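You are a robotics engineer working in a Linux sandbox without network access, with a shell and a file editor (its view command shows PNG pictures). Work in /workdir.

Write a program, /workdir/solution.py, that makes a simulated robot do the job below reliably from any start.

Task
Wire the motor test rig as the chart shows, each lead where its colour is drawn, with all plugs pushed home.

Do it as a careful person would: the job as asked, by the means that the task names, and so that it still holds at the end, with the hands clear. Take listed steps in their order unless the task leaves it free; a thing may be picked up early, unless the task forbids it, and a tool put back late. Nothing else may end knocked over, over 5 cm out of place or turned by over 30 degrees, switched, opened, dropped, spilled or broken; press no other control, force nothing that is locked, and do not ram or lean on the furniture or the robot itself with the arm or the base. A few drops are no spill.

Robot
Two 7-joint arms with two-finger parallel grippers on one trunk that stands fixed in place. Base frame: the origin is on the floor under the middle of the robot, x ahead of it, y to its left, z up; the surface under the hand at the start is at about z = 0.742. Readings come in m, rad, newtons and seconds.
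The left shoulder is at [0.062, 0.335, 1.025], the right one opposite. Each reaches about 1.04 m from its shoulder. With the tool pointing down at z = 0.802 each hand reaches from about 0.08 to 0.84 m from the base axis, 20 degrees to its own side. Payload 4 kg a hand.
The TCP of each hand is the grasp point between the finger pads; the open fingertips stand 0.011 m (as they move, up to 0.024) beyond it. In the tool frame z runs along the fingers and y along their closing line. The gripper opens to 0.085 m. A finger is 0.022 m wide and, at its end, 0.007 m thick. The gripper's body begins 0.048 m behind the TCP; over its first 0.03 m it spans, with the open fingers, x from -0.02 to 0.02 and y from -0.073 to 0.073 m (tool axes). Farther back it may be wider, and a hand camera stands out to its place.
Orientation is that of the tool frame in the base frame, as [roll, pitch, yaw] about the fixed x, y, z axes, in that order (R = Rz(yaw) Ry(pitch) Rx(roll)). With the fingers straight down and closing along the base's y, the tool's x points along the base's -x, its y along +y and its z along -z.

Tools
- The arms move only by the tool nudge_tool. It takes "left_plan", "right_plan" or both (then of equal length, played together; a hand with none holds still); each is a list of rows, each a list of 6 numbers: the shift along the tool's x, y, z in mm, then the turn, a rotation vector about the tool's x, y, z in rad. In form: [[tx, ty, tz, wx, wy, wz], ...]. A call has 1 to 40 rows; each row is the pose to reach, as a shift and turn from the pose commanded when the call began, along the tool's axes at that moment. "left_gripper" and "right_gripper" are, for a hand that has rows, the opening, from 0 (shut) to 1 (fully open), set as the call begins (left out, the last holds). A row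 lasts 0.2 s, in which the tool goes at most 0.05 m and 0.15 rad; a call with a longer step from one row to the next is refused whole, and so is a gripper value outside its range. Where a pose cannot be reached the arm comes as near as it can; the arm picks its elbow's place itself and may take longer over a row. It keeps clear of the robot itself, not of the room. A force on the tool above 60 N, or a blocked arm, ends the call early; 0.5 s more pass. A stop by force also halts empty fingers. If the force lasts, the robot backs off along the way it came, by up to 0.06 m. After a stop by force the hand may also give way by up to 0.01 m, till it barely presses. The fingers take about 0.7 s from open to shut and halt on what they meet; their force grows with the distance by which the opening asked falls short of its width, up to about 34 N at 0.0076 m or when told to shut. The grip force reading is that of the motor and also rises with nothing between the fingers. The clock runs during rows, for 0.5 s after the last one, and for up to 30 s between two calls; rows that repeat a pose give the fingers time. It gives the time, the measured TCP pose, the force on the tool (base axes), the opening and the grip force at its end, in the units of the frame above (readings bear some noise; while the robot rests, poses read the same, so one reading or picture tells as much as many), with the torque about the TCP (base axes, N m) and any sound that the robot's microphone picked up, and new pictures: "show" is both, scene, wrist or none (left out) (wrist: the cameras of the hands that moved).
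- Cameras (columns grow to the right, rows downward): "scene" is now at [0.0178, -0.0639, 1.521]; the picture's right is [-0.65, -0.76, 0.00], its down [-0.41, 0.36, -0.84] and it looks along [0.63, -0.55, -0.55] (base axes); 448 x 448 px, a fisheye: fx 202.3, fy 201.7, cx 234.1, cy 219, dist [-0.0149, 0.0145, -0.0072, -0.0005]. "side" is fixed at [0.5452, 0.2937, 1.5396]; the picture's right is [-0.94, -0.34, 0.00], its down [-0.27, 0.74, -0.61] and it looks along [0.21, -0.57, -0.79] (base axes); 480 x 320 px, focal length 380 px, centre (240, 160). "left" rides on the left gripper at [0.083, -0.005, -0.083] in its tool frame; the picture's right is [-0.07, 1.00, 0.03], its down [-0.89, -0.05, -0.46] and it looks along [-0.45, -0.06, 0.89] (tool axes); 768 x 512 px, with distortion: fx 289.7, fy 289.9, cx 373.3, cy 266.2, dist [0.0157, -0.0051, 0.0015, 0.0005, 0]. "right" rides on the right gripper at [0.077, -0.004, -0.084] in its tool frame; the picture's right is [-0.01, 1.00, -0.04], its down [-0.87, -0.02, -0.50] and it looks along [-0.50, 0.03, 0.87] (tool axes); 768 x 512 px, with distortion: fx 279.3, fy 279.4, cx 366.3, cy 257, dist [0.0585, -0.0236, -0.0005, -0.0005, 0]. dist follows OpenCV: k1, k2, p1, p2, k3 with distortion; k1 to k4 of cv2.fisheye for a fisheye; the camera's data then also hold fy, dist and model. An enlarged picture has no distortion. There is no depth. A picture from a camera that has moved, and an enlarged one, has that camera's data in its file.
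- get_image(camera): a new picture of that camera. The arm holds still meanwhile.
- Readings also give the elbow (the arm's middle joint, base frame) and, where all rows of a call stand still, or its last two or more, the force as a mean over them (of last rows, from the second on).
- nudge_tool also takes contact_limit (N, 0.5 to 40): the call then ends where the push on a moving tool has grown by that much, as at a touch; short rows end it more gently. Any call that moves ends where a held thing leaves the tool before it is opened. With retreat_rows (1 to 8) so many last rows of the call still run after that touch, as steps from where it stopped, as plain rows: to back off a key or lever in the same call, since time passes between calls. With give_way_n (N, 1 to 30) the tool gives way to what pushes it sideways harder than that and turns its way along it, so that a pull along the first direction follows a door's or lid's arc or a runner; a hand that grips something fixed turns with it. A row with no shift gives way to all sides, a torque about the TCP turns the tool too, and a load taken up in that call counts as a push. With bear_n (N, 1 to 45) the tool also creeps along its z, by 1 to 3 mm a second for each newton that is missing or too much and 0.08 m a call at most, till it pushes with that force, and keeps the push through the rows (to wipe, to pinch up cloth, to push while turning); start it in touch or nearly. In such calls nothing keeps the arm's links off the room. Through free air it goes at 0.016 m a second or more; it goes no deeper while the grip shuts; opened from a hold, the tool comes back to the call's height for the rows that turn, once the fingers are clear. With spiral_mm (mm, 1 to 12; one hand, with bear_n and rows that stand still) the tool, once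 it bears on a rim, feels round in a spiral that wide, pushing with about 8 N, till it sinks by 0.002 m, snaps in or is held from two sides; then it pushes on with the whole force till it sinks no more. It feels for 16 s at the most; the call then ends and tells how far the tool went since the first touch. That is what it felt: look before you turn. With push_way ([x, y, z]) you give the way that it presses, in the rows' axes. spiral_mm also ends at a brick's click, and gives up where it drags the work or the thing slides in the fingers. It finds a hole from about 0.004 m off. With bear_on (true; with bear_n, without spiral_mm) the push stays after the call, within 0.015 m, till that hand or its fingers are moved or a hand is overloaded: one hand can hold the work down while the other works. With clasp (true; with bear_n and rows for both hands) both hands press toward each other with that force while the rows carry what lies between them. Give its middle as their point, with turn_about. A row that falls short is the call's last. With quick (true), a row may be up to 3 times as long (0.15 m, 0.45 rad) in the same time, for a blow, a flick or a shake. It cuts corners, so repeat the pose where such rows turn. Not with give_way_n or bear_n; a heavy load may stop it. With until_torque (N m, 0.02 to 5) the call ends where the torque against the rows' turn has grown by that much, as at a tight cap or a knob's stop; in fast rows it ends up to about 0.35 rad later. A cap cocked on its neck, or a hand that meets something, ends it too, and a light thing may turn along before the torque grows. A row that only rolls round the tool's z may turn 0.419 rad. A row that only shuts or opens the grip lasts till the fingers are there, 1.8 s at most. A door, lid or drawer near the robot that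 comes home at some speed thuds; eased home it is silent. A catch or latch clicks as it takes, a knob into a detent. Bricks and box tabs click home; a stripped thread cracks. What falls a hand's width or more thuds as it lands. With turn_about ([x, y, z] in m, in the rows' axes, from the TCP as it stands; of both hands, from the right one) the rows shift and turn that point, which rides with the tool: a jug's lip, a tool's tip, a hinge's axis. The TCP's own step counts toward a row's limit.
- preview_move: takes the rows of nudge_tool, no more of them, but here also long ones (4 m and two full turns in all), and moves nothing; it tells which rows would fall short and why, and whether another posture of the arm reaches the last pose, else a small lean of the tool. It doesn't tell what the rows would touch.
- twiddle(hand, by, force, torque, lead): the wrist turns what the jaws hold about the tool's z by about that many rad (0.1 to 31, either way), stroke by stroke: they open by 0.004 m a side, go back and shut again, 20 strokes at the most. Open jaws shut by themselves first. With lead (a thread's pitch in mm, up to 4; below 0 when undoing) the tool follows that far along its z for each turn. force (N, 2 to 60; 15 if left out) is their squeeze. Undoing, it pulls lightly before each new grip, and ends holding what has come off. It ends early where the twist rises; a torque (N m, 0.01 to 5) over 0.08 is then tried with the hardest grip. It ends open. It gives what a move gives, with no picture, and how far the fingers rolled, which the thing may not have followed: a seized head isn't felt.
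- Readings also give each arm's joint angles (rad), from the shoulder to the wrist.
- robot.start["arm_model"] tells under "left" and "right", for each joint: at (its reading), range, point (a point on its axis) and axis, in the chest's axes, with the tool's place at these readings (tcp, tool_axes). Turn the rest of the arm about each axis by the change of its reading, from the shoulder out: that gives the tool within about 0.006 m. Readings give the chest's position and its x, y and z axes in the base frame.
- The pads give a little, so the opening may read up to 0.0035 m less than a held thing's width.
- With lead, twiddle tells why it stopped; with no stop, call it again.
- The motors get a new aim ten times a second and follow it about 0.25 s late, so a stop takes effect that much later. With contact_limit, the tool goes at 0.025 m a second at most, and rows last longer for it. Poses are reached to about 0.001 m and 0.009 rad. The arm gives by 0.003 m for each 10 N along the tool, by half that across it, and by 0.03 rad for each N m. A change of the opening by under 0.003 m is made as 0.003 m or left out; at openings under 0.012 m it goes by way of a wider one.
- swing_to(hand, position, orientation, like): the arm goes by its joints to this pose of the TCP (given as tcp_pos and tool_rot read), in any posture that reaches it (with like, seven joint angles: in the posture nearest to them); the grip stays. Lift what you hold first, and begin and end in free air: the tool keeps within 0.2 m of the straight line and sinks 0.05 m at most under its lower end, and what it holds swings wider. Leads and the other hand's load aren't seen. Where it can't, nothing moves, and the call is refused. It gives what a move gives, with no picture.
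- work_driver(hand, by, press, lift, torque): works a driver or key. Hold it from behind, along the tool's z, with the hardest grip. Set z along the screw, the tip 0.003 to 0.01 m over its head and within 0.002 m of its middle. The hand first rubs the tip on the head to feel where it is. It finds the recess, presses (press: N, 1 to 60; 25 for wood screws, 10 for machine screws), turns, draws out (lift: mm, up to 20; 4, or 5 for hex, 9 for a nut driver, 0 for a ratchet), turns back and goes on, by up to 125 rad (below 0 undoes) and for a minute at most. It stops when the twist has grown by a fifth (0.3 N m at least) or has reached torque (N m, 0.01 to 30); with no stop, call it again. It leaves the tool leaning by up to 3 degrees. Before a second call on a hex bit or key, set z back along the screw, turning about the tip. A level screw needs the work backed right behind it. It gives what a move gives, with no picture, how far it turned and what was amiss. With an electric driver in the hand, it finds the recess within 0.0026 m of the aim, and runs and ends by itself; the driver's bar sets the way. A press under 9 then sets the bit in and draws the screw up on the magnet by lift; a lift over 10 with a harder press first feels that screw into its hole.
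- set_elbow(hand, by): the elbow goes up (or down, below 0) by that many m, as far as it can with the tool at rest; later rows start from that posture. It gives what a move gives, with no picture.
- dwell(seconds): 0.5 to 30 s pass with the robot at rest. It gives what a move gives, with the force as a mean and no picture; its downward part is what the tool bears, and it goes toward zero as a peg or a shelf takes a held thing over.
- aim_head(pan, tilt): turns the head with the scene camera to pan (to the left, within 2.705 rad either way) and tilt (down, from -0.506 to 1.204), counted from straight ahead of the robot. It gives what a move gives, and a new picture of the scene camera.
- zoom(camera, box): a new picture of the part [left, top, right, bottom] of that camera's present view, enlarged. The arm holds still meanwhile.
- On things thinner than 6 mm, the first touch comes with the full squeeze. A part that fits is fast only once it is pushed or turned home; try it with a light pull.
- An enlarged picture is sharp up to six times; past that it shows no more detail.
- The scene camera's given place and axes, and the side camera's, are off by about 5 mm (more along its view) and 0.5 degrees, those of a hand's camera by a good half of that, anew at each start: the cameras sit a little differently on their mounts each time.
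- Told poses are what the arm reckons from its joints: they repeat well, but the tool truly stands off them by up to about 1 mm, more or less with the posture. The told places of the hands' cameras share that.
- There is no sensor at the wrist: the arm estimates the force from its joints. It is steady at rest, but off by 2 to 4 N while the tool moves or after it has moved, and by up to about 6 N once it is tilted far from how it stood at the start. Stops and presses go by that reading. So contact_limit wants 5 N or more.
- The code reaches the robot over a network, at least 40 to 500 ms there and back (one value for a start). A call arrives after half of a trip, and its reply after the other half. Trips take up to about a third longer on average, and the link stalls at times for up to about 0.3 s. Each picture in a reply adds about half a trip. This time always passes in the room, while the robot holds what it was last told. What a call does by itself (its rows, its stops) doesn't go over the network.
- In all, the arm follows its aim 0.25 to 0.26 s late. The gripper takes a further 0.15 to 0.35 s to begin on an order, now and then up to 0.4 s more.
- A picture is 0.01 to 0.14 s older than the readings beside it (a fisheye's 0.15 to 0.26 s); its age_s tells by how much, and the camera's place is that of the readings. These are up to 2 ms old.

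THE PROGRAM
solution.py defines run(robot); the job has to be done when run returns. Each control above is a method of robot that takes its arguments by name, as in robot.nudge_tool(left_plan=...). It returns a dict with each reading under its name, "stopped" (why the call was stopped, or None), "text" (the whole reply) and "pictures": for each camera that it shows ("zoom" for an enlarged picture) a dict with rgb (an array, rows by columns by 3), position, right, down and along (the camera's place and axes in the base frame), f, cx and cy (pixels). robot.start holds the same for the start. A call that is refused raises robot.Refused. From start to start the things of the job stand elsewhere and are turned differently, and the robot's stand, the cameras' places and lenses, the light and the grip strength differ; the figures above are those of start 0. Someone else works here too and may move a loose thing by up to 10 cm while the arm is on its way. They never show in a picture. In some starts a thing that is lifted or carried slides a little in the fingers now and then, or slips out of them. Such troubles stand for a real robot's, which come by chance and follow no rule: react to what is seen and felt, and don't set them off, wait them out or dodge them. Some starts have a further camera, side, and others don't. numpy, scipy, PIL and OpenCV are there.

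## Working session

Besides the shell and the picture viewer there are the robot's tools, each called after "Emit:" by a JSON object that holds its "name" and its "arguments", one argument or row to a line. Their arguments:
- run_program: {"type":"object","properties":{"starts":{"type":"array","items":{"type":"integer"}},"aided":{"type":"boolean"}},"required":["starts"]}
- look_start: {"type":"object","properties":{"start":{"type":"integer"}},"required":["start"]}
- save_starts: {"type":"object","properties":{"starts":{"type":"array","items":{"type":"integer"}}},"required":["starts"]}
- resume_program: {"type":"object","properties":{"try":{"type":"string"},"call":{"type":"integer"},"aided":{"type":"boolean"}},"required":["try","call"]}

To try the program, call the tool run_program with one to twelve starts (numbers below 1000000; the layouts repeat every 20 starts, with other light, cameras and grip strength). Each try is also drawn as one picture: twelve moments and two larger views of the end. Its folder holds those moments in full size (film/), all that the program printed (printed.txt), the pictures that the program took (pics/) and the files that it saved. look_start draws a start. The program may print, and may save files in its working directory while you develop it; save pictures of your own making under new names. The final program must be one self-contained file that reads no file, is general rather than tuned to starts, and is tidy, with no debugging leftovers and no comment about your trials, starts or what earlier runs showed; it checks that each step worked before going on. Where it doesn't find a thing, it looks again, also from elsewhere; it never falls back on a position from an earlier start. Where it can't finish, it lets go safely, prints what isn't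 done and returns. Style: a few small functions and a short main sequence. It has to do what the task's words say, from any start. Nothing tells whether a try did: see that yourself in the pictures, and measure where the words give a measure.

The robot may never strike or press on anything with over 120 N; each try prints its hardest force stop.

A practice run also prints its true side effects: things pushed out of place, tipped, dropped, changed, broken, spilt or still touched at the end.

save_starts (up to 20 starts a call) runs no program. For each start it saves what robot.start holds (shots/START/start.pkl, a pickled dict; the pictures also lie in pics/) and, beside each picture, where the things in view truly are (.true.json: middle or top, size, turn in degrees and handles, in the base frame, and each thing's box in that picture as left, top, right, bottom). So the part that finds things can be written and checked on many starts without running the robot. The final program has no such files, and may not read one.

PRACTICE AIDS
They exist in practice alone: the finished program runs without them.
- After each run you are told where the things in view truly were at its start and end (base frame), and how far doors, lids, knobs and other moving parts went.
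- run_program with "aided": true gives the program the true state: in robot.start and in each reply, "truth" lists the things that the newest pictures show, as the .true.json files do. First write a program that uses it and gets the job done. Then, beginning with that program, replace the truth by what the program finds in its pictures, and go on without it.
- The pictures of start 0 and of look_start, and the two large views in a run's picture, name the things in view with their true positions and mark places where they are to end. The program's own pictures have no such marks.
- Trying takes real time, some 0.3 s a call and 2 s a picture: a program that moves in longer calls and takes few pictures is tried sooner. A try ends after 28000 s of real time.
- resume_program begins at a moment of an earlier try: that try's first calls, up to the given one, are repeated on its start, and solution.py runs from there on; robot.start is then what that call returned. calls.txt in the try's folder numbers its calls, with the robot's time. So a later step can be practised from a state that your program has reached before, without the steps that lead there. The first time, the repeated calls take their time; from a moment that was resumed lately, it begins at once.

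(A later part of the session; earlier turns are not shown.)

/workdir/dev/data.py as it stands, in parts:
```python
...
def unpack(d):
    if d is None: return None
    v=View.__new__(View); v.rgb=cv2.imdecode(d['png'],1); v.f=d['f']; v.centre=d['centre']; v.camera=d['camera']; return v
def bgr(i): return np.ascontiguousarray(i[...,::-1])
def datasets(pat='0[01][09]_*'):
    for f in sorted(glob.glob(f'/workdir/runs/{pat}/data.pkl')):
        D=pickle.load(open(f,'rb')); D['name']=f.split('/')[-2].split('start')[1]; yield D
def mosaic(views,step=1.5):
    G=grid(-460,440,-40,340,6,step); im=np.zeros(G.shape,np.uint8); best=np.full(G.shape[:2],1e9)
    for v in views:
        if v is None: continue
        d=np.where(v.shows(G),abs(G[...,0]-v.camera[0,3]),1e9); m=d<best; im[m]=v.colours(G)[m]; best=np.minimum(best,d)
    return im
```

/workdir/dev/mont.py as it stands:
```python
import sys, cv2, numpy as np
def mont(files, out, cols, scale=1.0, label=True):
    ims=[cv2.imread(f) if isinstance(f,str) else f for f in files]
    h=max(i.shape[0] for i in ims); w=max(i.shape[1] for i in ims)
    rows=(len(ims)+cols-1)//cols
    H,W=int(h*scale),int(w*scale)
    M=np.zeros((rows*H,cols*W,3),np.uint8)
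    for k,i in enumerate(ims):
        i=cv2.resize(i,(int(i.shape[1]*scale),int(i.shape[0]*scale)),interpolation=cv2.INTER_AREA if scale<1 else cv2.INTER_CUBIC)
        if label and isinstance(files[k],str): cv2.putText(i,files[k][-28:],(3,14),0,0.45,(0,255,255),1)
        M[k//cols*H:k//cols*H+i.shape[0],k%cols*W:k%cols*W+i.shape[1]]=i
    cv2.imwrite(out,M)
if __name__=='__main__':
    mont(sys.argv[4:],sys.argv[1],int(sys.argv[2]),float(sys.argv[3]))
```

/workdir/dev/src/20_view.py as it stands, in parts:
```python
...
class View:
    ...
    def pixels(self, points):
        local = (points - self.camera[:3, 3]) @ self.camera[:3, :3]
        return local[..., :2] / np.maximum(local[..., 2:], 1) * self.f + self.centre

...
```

```bash
cd /workdir && ls -la . dev dev/src runs && cat dev/src/10_head.py dev/src/20_view.py dev/src/30_arm.py
```

```text
.:
total 52
drwxr-xr-x  8 agent agent  4096 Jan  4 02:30 .
drwxr-xr-x 22 root  root   4096 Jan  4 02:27 ..
drwxr-xr-x  3 agent agent  4096 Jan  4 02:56 dev
drwxr-xr-x  2 agent agent  4096 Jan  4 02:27 pics
drwxr-xr-x 20 agent agent  4096 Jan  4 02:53 runs
drwxr-xr-x 28 agent agent  4096 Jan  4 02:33 shots
-rw-r--r--  1 agent agent 19608 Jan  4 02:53 solution.py
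drwxr-xr-x  3 agent agent  4096 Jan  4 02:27 start0
drwxr-xr-x  2 agent agent  4096 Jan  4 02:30 view

dev:
total 64
drwxr-xr-x 3 agent agent 4096 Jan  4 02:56 .
drwxr-xr-x 8 agent agent 4096 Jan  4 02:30 ..
-rw-r--r-- 1 agent agent 3403 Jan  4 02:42 base0.py
-rw-r--r-- 1 agent agent  781 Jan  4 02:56 data.py
-rw-r--r-- 1 agent agent 1032 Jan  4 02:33 exp1.py
-rw-r--r-- 1 agent agent  836 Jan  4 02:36 exp2.py
-rw-r--r-- 1 agent agent 1916 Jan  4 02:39 exp3.py
-rw-r--r-- 1 agent agent  986 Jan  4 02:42 exp4.py
-rw-r--r-- 1 agent agent 1697 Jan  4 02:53 exp5.py
-rw-r--r-- 1 agent agent 1321 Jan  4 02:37 g2.py
-rw-r--r-- 1 agent agent 2798 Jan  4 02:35 geo.py
-rw-r--r-- 1 agent agent  172 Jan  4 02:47 lib.py
-rw-r--r-- 1 agent agent  783 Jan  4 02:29 mont.py
drwxr-xr-x 2 agent agent 4096 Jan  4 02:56 src
-rw-r--r-- 1 agent agent  685 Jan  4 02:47 t1.py
-rw-r--r-- 1 agent agent 1469 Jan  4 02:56 t2.py

dev/src:
total 44
drwxr-xr-x 2 agent agent 4096 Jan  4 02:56 .
drwxr-xr-x 3 agent agent 4096 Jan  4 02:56 ..
-rw-r--r-- 1 agent agent 2719 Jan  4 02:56 10_head.py
-rw-r--r-- 1 agent agent 1923 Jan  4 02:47 20_view.py
-rw-r--r-- 1 agent agent 8949 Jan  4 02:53 30_arm.py
-rw-r--r-- 1 agent agent 4428 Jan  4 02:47 40_rig.py
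-rw-r--r-- 1 agent agent 4893 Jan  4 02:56 50_plugs.py

runs:
total 80
drwxr-xr-x 20 agent agent 4096 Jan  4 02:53 .
drwxr-xr-x  8 agent agent 4096 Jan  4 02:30 ..
drwxr-xr-x  4 agent agent 4096 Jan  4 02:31 002_start0
drwxr-xr-x  4 agent agent 4096 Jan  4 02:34 004_start0
drwxr-xr-x  4 agent agent 4096 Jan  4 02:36 005_start0
drwxr-xr-x  4 agent agent 4096 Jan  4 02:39 006_start0
drwxr-xr-x  4 agent agent 4096 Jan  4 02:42 007_start0
drwxr-xr-x  4 agent agent 4096 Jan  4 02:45 008_start0
drwxr-xr-x  4 agent agent 4096 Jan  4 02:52 009_start0
drwxr-xr-x  4 agent agent 4096 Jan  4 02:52 009_start4
drwxr-xr-x  4 agent agent 4096 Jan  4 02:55 010_start1
drwxr-xr-x  4 agent agent 4096 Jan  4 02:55 010_start10
drwxr-xr-x  4 agent agent 4096 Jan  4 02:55 010_start14
drwxr-xr-x  4 agent agent 4096 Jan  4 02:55 010_start15
drwxr-xr-x  4 agent agent 4096 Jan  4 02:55 010_start16
drwxr-xr-x  4 agent agent 4096 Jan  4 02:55 010_start2
drwxr-xr-x  4 agent agent 4096 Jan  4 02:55 010_start3
drwxr-xr-x  4 agent agent 4096 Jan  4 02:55 010_start4
drwxr-xr-x  4 agent agent 4096 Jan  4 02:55 010_start5
drwxr-xr-x  4 agent agent 4096 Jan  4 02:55 010_start8
"""Wires the motor test rig as its chart shows.

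Lengths are in mm. Places are told in the rig's frame: the origin is on the table under the middle of the row of
sockets, x runs along the row from the supply to the motor, y to the back of the rig, z up. A pose is a 4 x 4 matrix.
A plug's frame sits in the middle of its body, with z along the pin and x along the sleeve where the cord leaves.
"""
from collections import namedtuple
from itertools import product

import cv2
import numpy as np
from scipy.optimize import least_squares, linear_sum_assignment
from scipy.spatial.transform import Rotation

X, Y, Z = np.eye(3)
RANDOM = np.random.default_rng(0)

# The make of the rig.
TOP = 40
SOCKETS = np.array([[x, 0., TOP] for x in (-220, -180, -115, -75, -13, 27, 73, 113, 180, 220)])
POSTS = np.array([[x, 121.6, 22] for x in range(-225, 226, 50)])
MODULES = [(-250, -150, (225, 225, 220)), (-140, -50, (220, 180, 40)), (-40, 140, (50, 100, 160)),
           (150, 250, (60, 130, 90))]
FRONT, BACK = -34, 65

# The make of a plug: where sleeve and pin tip lie along it. Its body is 12 x 12 x 30.
SLEEVE, TIP = 8, 33

# The make of the robot.
ROUGH_TABLE_HEIGHT = 742
UPPER_ARM, FOREARM, HAND = 420.8, 314.4, 309.5
FINGERTIP, FULL_OPENING = 24, 85


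class Setback(Exception):
    """A step did not work; the job goes on with a fresh look."""


# ---------------------------------------------------------------- geometry

def unit(v):
    return np.asarray(v, float) / np.linalg.norm(v, axis=-1, keepdims=True)


def pose(place=(0, 0, 0), turn=(0, 0, 0)):
    """Pose(s) from a place and a rotation vector in degrees."""
    place, turn = np.broadcast_arrays(np.asarray(place, float), np.asarray(turn, float))
    result = np.tile(np.eye(4), place.shape[:-1] + (1, 1))
    result[..., :3, :3] = Rotation.from_rotvec(np.radians(turn)).as_matrix()
    result[..., :3, 3] = place
    return result


def facing(place, z, x):
    """The pose with that z axis whose x axis lies nearest to x."""
    y = unit(np.cross(z, x))
    result = pose(place)
    result[:3, :3] = np.column_stack([np.cross(y, unit(z)), y, unit(z)])
    return result


def carry(poses, points):
    """Points given in the frame of pose(s), told in the outer frame."""
    return np.atleast_2d(points) @ poses[..., :3, :3].swapaxes(-1, -2) + poses[..., None, :3, 3]


def difference(a, b):
    """Shift (mm) and turn (rad) from pose a to pose b, in a's axes."""
    step = np.linalg.inv(a) @ b
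    return step[:3, 3], Rotation.from_matrix(step[:3, :3]).as_rotvec()


def apart(a, b):
    """Distance (mm) and angle (degrees) between two poses."""
    shift, turn = difference(a, b)
    return np.linalg.norm(shift), np.degrees(np.linalg.norm(turn))


# ---------------------------------------------------------------- pictures

def logs(rgb):
    """Log colours, in which light and shade only add."""
    return np.log(np.asarray(rgb, np.float32) + 8)


def grid(left, right, front, back, z, step):
    x, y = np.meshgrid(np.arange(left, right, step), np.arange(front, back, step))
    return np.stack([x, y, np.full(x.shape, float(z))], -1)


class View:
    """A picture without distortion, and the pose of its camera."""

    def __init__(self, picture):
        self.rgb, self.f = picture['rgb'], picture['f']
        self.centre = np.array([picture['cx'], picture['cy']]) - 0.5
        self.camera = facing(1000 * picture['position'], picture['along'], picture['right'])

    def pixels(self, points):
        local = (points - self.camera[:3, 3]) @ self.camera[:3, :3]
        return local[..., :2] / np.maximum(local[..., 2:], 1) * self.f + self.centre

    def colours(self, points):
        """The colours seen at a 2-d array of points."""
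        return cv2.remap(self.rgb, self.pixels(points).astype(np.float32), None, cv2.INTER_LINEAR,
                         borderMode=cv2.BORDER_REPLICATE)

    def shows(self, points, margin=0):
        at = self.pixels(points)
        return ((at >= margin) & (at < np.array(self.rgb.shape[1::-1]) - margin)).all(-1)


def zoom(robot, camera, middle, half_width):
    size = np.array(robot.start['pictures'][camera]['rgb'].shape[1::-1])
    half = size * min(half_width / size[0], 0.5)
    middle = np.clip(middle, half, size - half)
    box = np.r_[middle - half, middle + half].round().astype(int).tolist()
    return View(robot.zoom(camera=camera, box=box)['pictures']['zoom'])


def head_view(robot, pan, tilt, half_angle):
    lens = robot.aim_head(pan=float(pan), tilt=float(tilt))['pictures']['scene']
    robot.dwell(seconds=0.5)
    return zoom(robot, 'scene', [lens['cx'], lens['cy']], lens['f'] * half_angle)


# ---------------------------------------------------------------- arms

class Arm:
    """One arm with its gripper and camera, worked in the rig's frame."""

    def __init__(self, robot, side):
        self.robot, self.side = robot, side
        sign = 1 if side == 'left' else -1
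        self.signs = np.array([-sign, 1, sign, 1, sign, 1, sign])
        self.limits = np.array(robot.start['arm_model'][side]['range'])
        self.shoulder = 1000 * np.array(robot.start['chest position']) + [60, 332 * sign, 0]
        self.rig = np.eye(4)        # the rig's frame in the base frame, as this arm finds it
        self.mount = np.eye(4)      # from the camera's told pose to its true one
        self.calibrated = False
        self.read(robot.start)
        self.order = self.reading
        self.lens = View(robot.start['pictures'][side])
        self.lens.camera = np.linalg.inv(self.reading) @ self.lens.camera

    def read(self, reply):
        self.reading = pose(1000 * np.array(reply[self.side + '_tcp_pos']))
        self.reading[:3, :3] = Rotation.from_euler('xyz', reply[self.side + '_tool_rot']).as_matrix()
        self.joints = np.array(reply[self.side + '_joint angles'])
        self.width = 1000 * reply[self.side + '_width']
        self.force = np.array(reply[self.side + '_wrist_force'])

    @property
    def tool(self):
        """The measured pose of the tool."""
        return np.linalg.inv(self.rig) @ self.reading

    @property
    def aim(self):
        """The commanded pose of the tool."""
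        return np.linalg.inv(self.rig) @ self.order

    def postures(self, tool):
        """Joint angles that reach a pose, for many places of the elbow, and how awkward each is."""
        tool = self.rig @ tool
        wrist = tool[:3, 3] - HAND * tool[:3, 2] - self.shoulder
        span = np.linalg.norm(wrist)
        if not 260 < span < 724:
            return np.zeros((0, 7)), np.zeros(0)
        swivel = np.linspace(-1.2, 1.2, 17)[:, None]
        aside = unit(np.cross(wrist, Z))
        lift = np.arccos((span ** 2 + UPPER_ARM ** 2 - FOREARM ** 2) / (2 * span * UPPER_ARM))
        out = np.cos(swivel) * np.cross(aside, wrist / span) + np.sin(swivel) * aside
        upper = np.cos(lift) * wrist / span + np.sin(lift) * out
        fore = unit(wrist - UPPER_ARM * upper)
        hinge = unit(np.cross(upper, fore))
        hand = np.stack([np.cross(hinge, fore), hinge, fore], 1) @ tool[:3, :3] * [-1, -1, 1]
        joints = np.column_stack([ball_angles(np.stack([np.cross(hinge, upper), hinge, upper], 2)),
                                  np.arccos((upper * fore).sum(1)), ball_angles(hand)])
        flipped = joints * [1, 1, 1, 1, 1, -1, 1] + [0, 0, 0, 0, np.pi, 0, np.pi]
        joints = (np.r_[joints, flipped] * self.signs + np.pi) % (2 * np.pi) - np.pi
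        room = np.minimum(joints - self.limits[:, 0], self.limits[:, 1] - joints).min(1)
        awkward = 6 * np.maximum(0.4 - room, 0) + 4 * np.maximum(0.4 - abs(joints[:, 5]), 0)
        return joints[room > 0.08], (awkward + np.tile(swivel[:, 0], 2) ** 2)[room > 0.08]

    def posture(self, tool, near=None):
        """The best joint angles for a pose when coming from near, and their cost (infinite if there are none)."""
        joints, cost = self.postures(tool)
        if not len(joints):
            return None, np.inf
        cost = cost + 0.4 * np.linalg.norm(joints - (self.joints if near is None else near), axis=1)
        return joints[cost.argmin()], cost.min()

    def play(self, tools, opening=None, **options):
        """Goes through the poses, one to a row. Returns why it was stopped, or None."""
        steps = [difference(self.aim, tool) for tool in tools]
        options[self.side + '_plan'] = [np.concatenate(step).tolist() for step in steps]
        if opening is not None:
            options[self.side + '_gripper'] = opening / FULL_OPENING
        reply = self.robot.nudge_tool(**options)
        self.read(reply)
        self.order = self.rig @ tools[-1]
        if reply['stopped'] or 'bear_n' in options or 'out of reach' in reply['text']:
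            self.order = self.reading
        return reply['stopped']

    def move(self, tool, step=30, **options):
        """Goes straight to a pose."""
        shift, turn = difference(self.aim, tool)
        count = int(max(np.linalg.norm(shift) / step, np.linalg.norm(turn) / 0.12)) + 1
        shares = np.linspace(0, 1, min(count, 40) + 1)[1:, None]
        return self.play(self.aim @ pose(shares * shift, shares * np.degrees(turn)), **options)

    def grip(self, opening):
        self.play([self.aim], opening)

    def swing(self, tool, joints):
        """Goes to a pose by the joints."""
        goal = self.rig @ tool
        try:
            self.read(self.robot.swing_to(hand=self.side, position=(goal[:3, 3] / 1000).tolist(), like=joints.tolist(),
                                          orientation=Rotation.from_matrix(goal[:3, :3]).as_euler('xyz').tolist()))
            self.order = self.reading
        except self.robot.Refused:
            pass
        if max(apart(self.tool, tool)) > 4:
            raise Setback('there is no way to a pose')

    def route(self, tool, joints):
        """Poses on the straight line to a pose, turned as evenly moving joints turn them, and those joint angles."""
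        angles = np.linspace(self.joints, joints, 1000)
        tools = np.linalg.inv(self.rig)
        for angle, axis in zip(np.degrees(angles * self.signs).T, (Z, Y, Z, Y, Z, Y, Z)):
            tools = tools @ pose(turn=angle[:, None] * axis)
        tools = tools @ pose(turn=180 * Z)
        tools[:, :3, 3] = np.linspace(self.aim[:3, 3], tool[:3, 3], 1000)
        turns = Rotation.from_matrix(tools[:, :3, :3])
        least = max(apart(self.aim, tool)[0] / 35, abs(joints - self.joints).max() / 0.15, 0.1) / 1000
        rows = np.cumsum(np.maximum((turns[:-1].inv() * turns[1:]).magnitude() / 0.12, least))
        chosen = 1 + np.searchsorted(rows, np.linspace(0, rows[-1], int(rows[-1]) + 2)[1:])
        return tools[chosen], angles[chosen]

    def travel(self, tool, joints=None, **options):
        """Goes through free air to a pose, leg by leg, putting the posture right wherever it strays."""
        joints = self.posture(tool)[0] if joints is None else joints
        if joints is None:
            raise Setback('a pose is out of reach')
        tools, angles = self.route(tool, joints)
        for leg in np.array_split(np.arange(len(tools)), (len(tools) + 11) // 12):
            if self.play(tools[leg], **options):
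                raise Setback('the hand was held up on its way')
            if max(apart(self.tool, tools[leg[-1]])) > 4 or abs(self.joints - angles[leg[-1]]).max() > 0.5:
                self.swing(tools[leg[-1]], angles[leg[-1]])

    def rise(self, height):
        """Goes up till the tool is that high, drawing in toward the shoulder where the reach is short."""
        if self.aim[2, 3] < height - 5:
            inward = unit((carry(np.linalg.inv(self.rig), self.shoulder)[0] - self.aim[:3, 3]) * [1, 1, 0])
            ways = [pose((height - self.aim[2, 3]) * Z + pull * inward) @ self.aim for pull in (0, 15, 30, 60)]
            self.move(next((way for way in ways if len(self.postures(way)[0])), ways[-1]))

    def park(self):
        rest = np.linalg.inv(self.rig) @ facing(self.shoulder * [1, 1.9, 1] + [250, 0, 20], -Z, X)
        if apart(self.tool, rest)[0] > 20:
            self.rise(180)
            self.travel(rest)

    def viewpoint(self, target, way, distance, up):
        """The tool pose whose camera looks that way at a target, past the fingers; up is the top of the picture."""
        sight = facing(self.lens.camera[:3, 3], [-0.21, 0, 1], X)
        return facing(target - distance * unit(way), way, up) @ np.linalg.inv(sight)

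    def picture(self, target, radius):
        """An enlarged picture of what lies within a radius of a target."""
        local = carry(np.linalg.inv(self.tool), target)[0]
        depth = (local - self.lens.camera[:3, 3]) @ self.lens.camera[:3, 2]
        view = zoom(self.robot, self.side, self.lens.pixels(local), 1.5 * self.lens.f * radius / depth)
        view.camera = np.linalg.inv(self.rig) @ view.camera @ self.mount
        return view

    def look(self, target, way, distance, radius, ups=(Y, X, -X, -Y)):
        """Goes to look that way at a target. Returns the picture, or None if the arm cannot get there."""
        tool = min((self.viewpoint(target, way, distance, up) for up in ups), key=lambda t: self.posture(t)[1])
        if self.posture(tool)[0] is None:
            return None
        self.travel(tool)
        return self.picture(target, radius)


def ball_angles(turns):
    """The z-y-z angles of rotation matrices."""
    return np.column_stack([np.arctan2(turns[:, 1, 2], turns[:, 0, 2]), np.arccos(turns[:, 2, 2].clip(-1, 1)),
                            np.arctan2(turns[:, 2, 1], -turns[:, 2, 0])])
```

```bash
cd /workdir && cat dev/src/40_rig.py dev/src/50_plugs.py dev/lib.py dev/data.py dev/t2.py dev/exp5.py
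```

```text
# ---------------------------------------------------------------- finding the rig

def tints(rgb):
    """Colours with most of their brightness taken out."""
    rgb = np.asarray(rgb, np.float32) + 20
    mean = rgb.mean(-1, keepdims=True)
    return rgb / mean + 0.1 * np.log(mean)


def match_rig(view):
    """The likeliest pose of the row of coloured modules in a picture of the head camera, and how well it fits."""
    spots = grid(-280, 281, -70, 91, TOP, 5)
    pattern = np.full(spots.shape, 140)
    for left, right, colour in MODULES:
        pattern[(spots[..., 0] >= left) & (spots[..., 0] <= right) & (abs(spots[..., 1] - 5) < 60)] = colour
    found = []
    for turn in range(-170, -9, 2):
        frame = pose([550, 0, ROUGH_TABLE_HEIGHT], turn * Z)
        area = carry(frame, grid(-900, 900, -500, 500, TOP, 5))
        fit = cv2.matchTemplate(tints(view.colours(area)), tints(pattern), cv2.TM_CCOEFF_NORMED)
        places = area[:fit.shape[0], :fit.shape[1]] - frame[:3, :3] @ spots[0, 0]
        fit[(np.hypot(places[..., 0], places[..., 1]) > 900) | ~view.shows(places, 20)] = -1
        best = np.unravel_index(fit.argmax(), fit.shape)
        found.append((pose(places[best], turn * Z), fit[best]))
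    return max(found, key=lambda item: item[1])


def find_rig(robot):
    found = []
    for pan in (0, -0.6, 0.6):
        found.append(match_rig(head_view(robot, pan, 0.85, 0.72)))
        if found[-1][1] > 0.65:
            break
    rig, fit = max(found, key=lambda item: item[1])
    if fit < 0.4:
        raise Setback('the rig is not in sight')
    return rig


def ring_strength(view, area):
    """How much each spot of a level grid of 0.5 mm looks like the middle of a socket's ring."""
    image = logs(view.colours(area))
    radius = np.hypot(*np.mgrid[-22:23, -22:23]) / 2
    bands = [np.clip(half + 0.25 - abs(radius - middle), 0, 0.5) for middle, half in ((3.4, 0.4), (5, 0.5), (7, 0.6), (8.8, 0.6))]
    gap, inner, outer, beyond = (cv2.filter2D(image, -1, band / band.sum()) for band in bands)
    return np.sqrt(np.maximum(((inner - gap) * (outer - beyond)).sum(-1), 0))


def find_rings(view):
    """The sockets that a picture shows, each with the pixel of its middle."""
    patches = {i: socket + grid(-34, 34, -34, 34, 0, 0.5) for i, socket in enumerate(SOCKETS) if view.shows(socket, 40)}
    strengths = {i: ring_strength(view, patch) for i, patch in patches.items()}
    together = sum(cv2.dilate(np.sqrt(s), np.ones((9, 3))) for s in strengths.values()) + np.zeros((136, 136))
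    row, column = np.unravel_index(together.argmax(), together.shape)
    near = np.hypot(*(np.indices(together.shape) - [[[row]], [[column]]])) < 12
    rings = []
    for i, strength in strengths.items():
        weight = np.maximum(strength * near - 0.7 * strength[near].max(), 0)
        if strength[near].max() > 0.2:
            rings.append((SOCKETS[i], view.pixels((patches[i] * weight[..., None]).sum((0, 1)) / weight.sum())))
    return rings


def adjust(arm, sightings):
    """Fits the rig's pose and the camera's seat to the rings seen. Returns their misses in mm."""
    start = arm.rig

    def misses(x):
        arm.rig, arm.mount = start @ pose(x[:3], x[3] * Z), pose(x[4:7], x[7:])
        result = [x[4:7] / 10, x[7:]]
        for view, told, rings in sightings:
            view.camera = np.linalg.inv(arm.rig) @ told @ arm.mount
            result += [(view.pixels(socket) - pixel) * 250 / view.f for socket, pixel in rings]
        return np.concatenate(result)

    return abs(misses(least_squares(misses, np.zeros(10), loss='soft_l1', f_scale=0.4).x)[6:])


def calibrate(arm):
    """Looks at the sockets from several sides, to learn just where the rig stands and how the camera sits."""
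    near = np.clip(carry(np.linalg.inv(arm.rig), arm.shoulder)[0, 0], -150, 150)
    sightings = []
    for x, way, up in ((-140, -Z, Y), (140, -Z, Y), (near, -X - Z, X), (near, 0.7 * Y - Z, X), (near, 0.6 * Y - Z, Y),
                       (near, X - Z, -X), (near, 0.3 * Y - Z, -X - Y)):
        view = arm.look(np.array([x, 0, TOP]), way, 240, 95, [up])
        if view:
            sightings.append((view, arm.rig @ view.camera @ np.linalg.inv(arm.mount), find_rings(view)))
            misses = adjust(arm, sightings)
    if len(sightings) < 3 or len(misses) < 24 or np.median(misses) > 0.7:
        raise Setback('the sockets were not made out')
    arm.calibrated = True


# ---------------------------------------------------------------- finding plugs

Plug = namedtuple('Plug', 'pose colour fit')
SHADES = np.array([[0.71, -0.71, 0], [0.41, 0.41, -0.82], [0.2, 0.2, 0.2]], np.float32)    # two hues and brightness


def outline_probes():
    """Spots on a plug's outline: core point, direction of the edge, half size of the core, radius, side, part."""
    core = np.array([4.8, 4.8, 13.8])
    spots = [(z * Z, Z, core * (1 - Z), 1.2, 0) for z in np.linspace(-13, 13, 9)]
    spots += [(t * edge, edge, core * (1 - edge), 1.2, 0) for edge in (X, Y) for t in (-4.4, -3, 3, 4.4)]
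    spots += [(x * X + SLEEVE * Z, X, 0 * core, 3.8 - 0.075 * x, 1) for x in (8.5, 11, 13.5, 15.5)]
    spots += [(z * Z, Z, 0 * core, 2, 2) for z in (18, 21, 24, 27, 30)]
    return [np.array(column, np.float32) for column in zip(*[spot + (side,) for spot in spots for side in (-1, 1)])]


PROBES = outline_probes()


def shades(view, points):
    return cv2.transform(logs(view.colours(points)), SHADES)


def evidence(view, poses, reach):
    """For each pose and probe: how well the picture shows a plug's edge there (0 to 1), and the probe's weight."""
    point, edge, half, radius, part, side = PROBES
    sight = unit(np.einsum('ni,nij->nj', poses[:, :3, 3] - view.camera[:3, 3], poses[:, :3, :3]))
    across = np.cross(edge, sight[:, None]) * side[:, None]
    weight = np.sqrt((across ** 2).sum(-1)) + 1e-6
    across /= weight[..., None]
    rim = point + np.sign(across) * half + radius[:, None] * across
    inner, outer = (shades(view, carry(poses, rim + way * reach * across)) for way in (-1, 1))
    middle = shades(view, carry(poses, np.linspace(-10, 10, 7)[:, None] * Z))
    colour = np.median(middle, 1)[:, None]
    spread = 0.12 + 0.25 * np.hypot(colour[..., 0], colour[..., 1])

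    def like(seen):
        return np.exp(-((seen - colour) ** 2 @ [1, 1, 0.1]) / spread ** 2)

    step = ((inner - outer) ** 2).sum(-1)
    step = step / (step + 0.12 ** 2)
    solid = like(inner) * step * (1 - 0.5 * like(outer))
    return np.where(part < 2, solid, step) * like(middle).mean(1, keepdims=True) ** 0.5, weight


def plug_fit(views, poses, reach):
    """How well each pose matches a plug in the pictures, from 0 to 1."""
    found = [evidence(view, poses, reach) for view in views]
    return np.mean([(shown * weight).sum(1) / weight.sum(1) for shown, weight in found], 0)


def refine(views, start, spread, reaches, count=120):
    """Searches round a pose (spread: mm and degrees along the rig's axes). Returns the best pose and its fit."""
    mean, scatter = np.zeros(6), np.diag(np.square(spread, dtype=float))
    turn = pose(-start[:3, 3]) @ start
    for reach in reaches:
        tries = RANDOM.multivariate_normal(mean, scatter, count)
        fits = plug_fit(views, pose(start[:3, 3] + tries[:, :3], tries[:, 3:]) @ turn, reach)
        best = tries[np.argsort(-fits)[:count // 8]]
        mean, scatter = best.mean(0), 0.3 * scatter + 0.7 * (best - mean).T @ (best - mean) / len(best)
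    result = pose(start[:3, 3] + mean[:3], mean[3:]) @ turn
    return result, plug_fit(views, result[None], 1)[0]


def ways_round(plug_pose):
    """The eight poses in which the body fills the same space."""
    return np.array([plug_pose @ pose(turn=flip * X) @ pose(turn=roll * Z)
                     for flip in (0, 180) for roll in (0, 90, 180, 270)])


def bars(view, area, count):
    """Poses of the likeliest evenly coloured bars of a plug's size on a level grid of 1 mm."""
    image = shades(view, area)
    image = np.dstack([image, (image ** 2).sum(-1)])
    size = int(np.hypot(*image.shape[:2]))
    strengths = []
    for angle in range(0, 180, 12):
        turn = cv2.getRotationMatrix2D((image.shape[1] / 2, image.shape[0] / 2), angle, 1)
        turn[:, 2] += (size - np.array(image.shape[1::-1])) / 2
        turned = cv2.warpAffine(image, turn, (size, size), borderMode=cv2.BORDER_REPLICATE)
        body, flank, end = (cv2.blur(turned, box)[::2, ::2] for box in ((23, 7), (23, 3), (3, 11)))
        colour = body[..., :3]
        sides = [np.linalg.norm(np.roll(strip[..., :3], shift, axis) - colour, axis=-1)
                 for strip, shift, axis in ((flank, 5, 0), (flank, -5, 0), (end, 10, 1), (end, -10, 1))]
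        uneven = np.sqrt(np.maximum(body[..., 3] - (colour ** 2).sum(-1), 0))
        strength = np.prod([side / (side + uneven + 0.1) for side in sides], 0)
        strengths.append(cv2.warpAffine(strength, turn / 2, image.shape[1::-1],
                                        flags=cv2.WARP_INVERSE_MAP | cv2.INTER_LINEAR))
    best, angles = np.max(strengths, 0) * view.shows(area), 12 * np.argmax(strengths, 0)
    peaks = (best == cv2.dilate(best, np.ones((15, 15)))) & (best > 0.02)
    order = np.argsort(-best[peaks])[:count]
    return pose(area[peaks][order], angles[peaks][order, None] * Z) @ facing(0 * Z, X, Y)


import glob as _g
for _f in sorted(_g.glob('/workdir/dev/src/*.py')): exec(compile(open(_f).read(),_f,'exec'))
np.set_printoptions(precision=2,suppress=True,linewidth=200)
from lib import *
import pickle,glob
from mont import mont
def unpack(d):
    if d is None: return None
    v=View.__new__(View); v.rgb=cv2.imdecode(d['png'],1); v.f=d['f']; v.centre=d['centre']; v.camera=d['camera']; return v
def bgr(i): return np.ascontiguousarray(i[...,::-1])
def datasets(pat='0[01][09]_*'):
    for f in sorted(glob.glob(f'/workdir/runs/{pat}/data.pkl')):
        D=pickle.load(open(f,'rb')); D['name']=f.split('/')[-2].split('start')[1]; yield D
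def mosaic(views,step=1.5):
    G=grid(-460,440,-40,340,6,step); im=np.zeros(G.shape,np.uint8); best=np.full(G.shape[:2],1e9)
    for v in views:
        if v is None: continue
        d=np.where(v.shows(G),abs(G[...,0]-v.camera[0,3]),1e9); m=d<best; im[m]=v.colours(G)[m]; best=np.minimum(best,d)
    return im
from data import *
import time,json
def truths(D):
    T={}
    for f in glob.glob(f'/workdir/shots/{D["name"]}/pics/*.true.json'):
        for t in json.load(open(f))['things']:
            if 'plug' in t['name']: T[tuple(t['centre'])]=t
    if not T: T={tuple(t['centre']):t for t in D['truth'] if 'plug' in t['name']}
    return [(t['name'].split()[0],carry(np.linalg.inv(D['rig']),1000*np.array(t['centre']))[0],t['tilt']) for t in T.values()]
if __name__=='__main__':
  for D in datasets():
    T=truths(D); t0=time.time(); F=[]
    for v,x in zip(D['survey'],(-240,0,240)):
        if v is None: continue
        v=unpack(v)
        for rank,b in enumerate(bars(v,grid(x-150,x+150,-40,350,7,1),14)):
            p,f=refine([v],b,[1.5,1.5,0,0,0,6],(2,1.5,1.2),48)
            W=ways_round(p); W=W[W[:,2,0]>-0.5]; p=W[plug_fit([v],W,1.2).argmax()]
            p,f=refine([v],p,[1,1,0,0,0,4],(1.5,1,1),48)
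            F.append((f,p,rank))
    out=[];used=set()
    for n,c,tilt in T:
        m=[(f,np.linalg.norm((carry(p,[4,0,9])[0]-c)[:2]),r,i) for i,(f,p,r) in enumerate(F) if np.linalg.norm((p[:3,3]-c)[:2])<14]
        used|={k[3] for k in m}
        out.append(f"{n[:3]} {max(m)[0]:.2f}/{max(m)[1]:.0f}/r{max(m)[2]}" if m else f'{n[:3]} MISS{c.round()}')
    print(D['name'],round(time.time()-t0,1),' '.join(out),'\n    FP',' '.join(f'{f:.2f}({p[0,3]:.0f},{p[1,3]:.0f})' for i,(f,p,r) in sorted(enumerate(F),key=lambda k:-k[1][0]) if i not in used and f>0.3))
import pickle,time
def pack(v): return None if v is None else dict(png=cv2.imencode('.png',v.rgb)[1],f=v.f,centre=v.centre,camera=v.camera)
def run(robot):
    np.set_printoptions(precision=2,suppress=True,linewidth=200)
    t=time.time(); D={}
    arms=[Arm(robot,s) for s in ('left','right')]
    for a in arms: a.park()
    rig=find_rig(robot); D['rough']=rig
    c=carry(rig,[0,470,130])[0]-[30,0,1520]
    D['chart']=pack(head_view(robot,np.arctan2(c[1],c[0]),np.arctan2(-c[2],np.hypot(c[0],c[1])),0.27))
    truth=robot.get_image(camera='scene').get('truth',[]); D['truth']=truth
    for a in arms: a.rig=rig
    A=min(arms,key=lambda a:np.linalg.norm(a.shoulder-rig[:3,3]))
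    global adjust
    adj=adjust
    def adjust(arm,s):
        m=adj(arm,s); D['m']=m; D['cal']=[(pack(v),told) for v,told,r in s]; return m
    calibrate(A); print(len(D['m']),np.median(D['m']).round(2),D['m'].max().round(1),'rig',A.rig[:3,3],(A.rig-rig)[:3,3],'mount',A.mount[:3,3],round(time.time()-t))
    D['rig']=A.rig; D['survey']=[]
    for x in (-240,0,240):
        D['survey'].append(pack(A.look(np.array([x,150,0]),0.12*Y-Z,380,190,[Y])))
    D['close']=[]
    P=sorted([carry(np.linalg.inv(A.rig),1000*np.array(p['centre']))[0] for p in truth if 'plug' in p['name']],key=lambda p:-p[0])
    for p in P:
        vs=[]
        for side in (-1,1):
            for out in (-0.1,0.15,0.4,0.7):
                v=A.look(p,-Z+side*0.35*X+out*Y,240,60,[Y])
                if v: break
            vs.append(pack(v))
        D['close'].append((p,vs))
    pickle.dump(D,open('data.pkl','wb'))
    print([v is not None for v in D['survey']],sum(v is None for p,vs in D['close'] for v in vs),round(time.time()-t))
```

```bash
cd /workdir/dev && cat > v1.py <<'E'
from data import *
ims=[]
for D in datasets():
    if D['name'] in ('0','1','3'):
        ims.append(bgr(mosaic([unpack(v) for v in D['survey']],0.6))[::-1])
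cv2.imwrite('../view/a.png',np.vstack(ims))
E
python3 v1.py; nproc; free -g
```

```text
2
               total        used        free      shared  buff/cache   available
Mem:               3           0           2           0           0           3
Swap:              0           0           0
```

View /workdir/view/a.png

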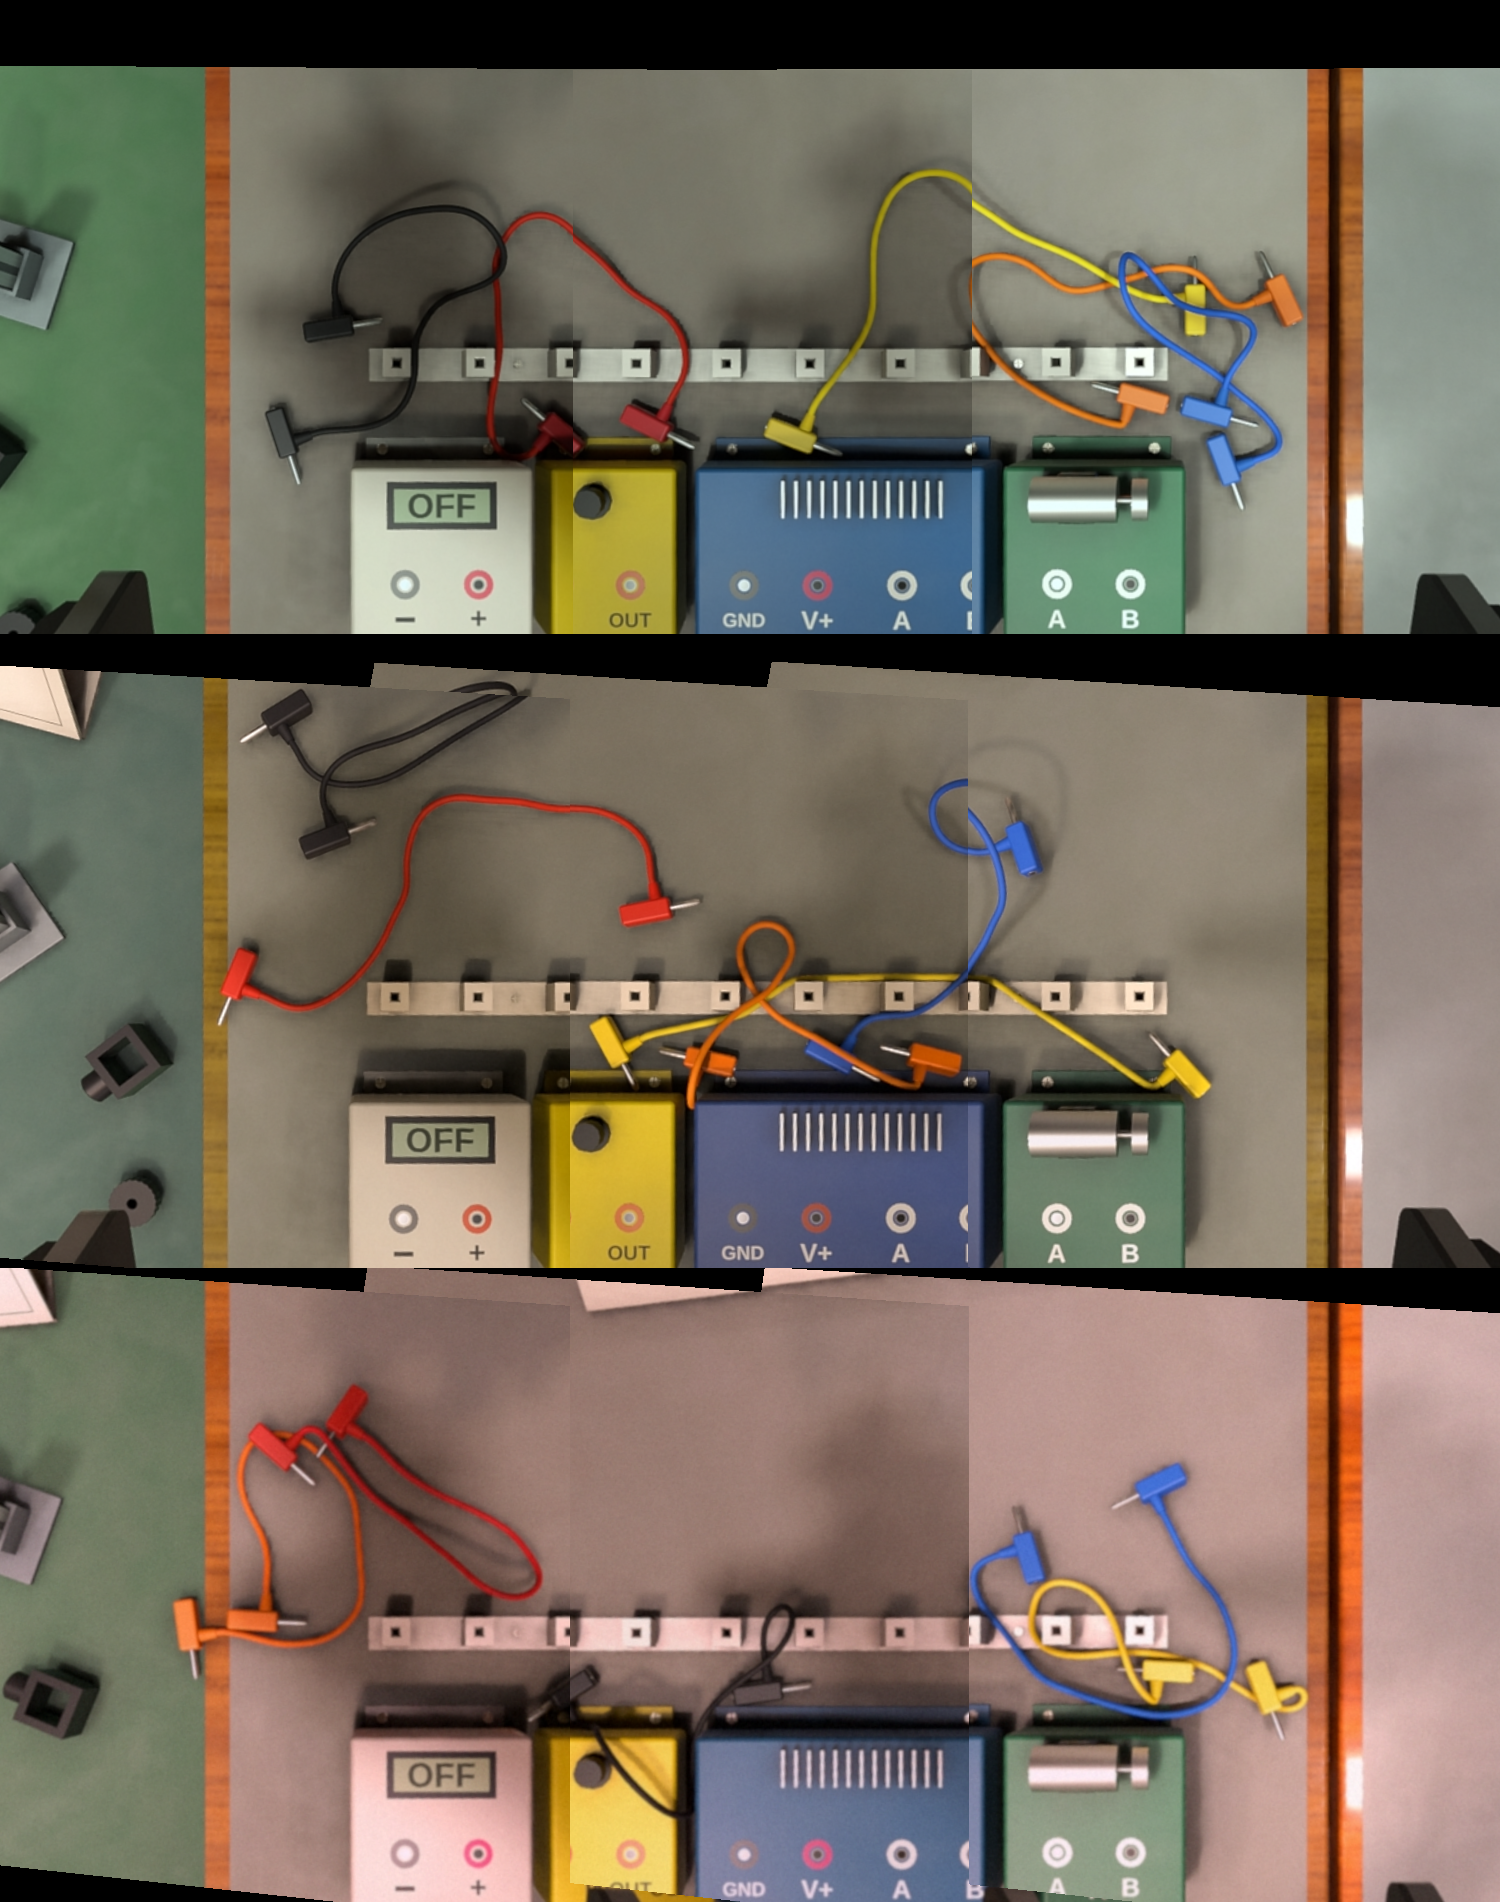

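```bash
cd /workdir/dev && cat > v2.py <<'E'
from data import *
import sys
rows=[]
for D in datasets():
    r=[]
    for p,vs in D['close']:
        v=unpack(vs[0] or vs[1])
        if v is None: continue
        c=v.pixels(p); h=v.f*38/np.linalg.norm(v.camera[:3,3]-p)
        M=np.array([[90/h,0,90-c[0]*90/h],[0,90/h,90-c[1]*90/h]])
        r.append(bgr(cv2.warpAffine(v.rgb,M,(180,180),flags=cv2.INTER_AREA)))
    r+= [np.zeros((180,180,3),np.uint8)]*(10-len(r))
    rows.append(np.hstack(r[:10])); print(D['name'],end=' ')
cv2.imwrite('../view/a.png',np.vstack(rows))
E
python3 v2.py
```

```text
0 1 10 14 15 16 2 3 4 5 8 
```

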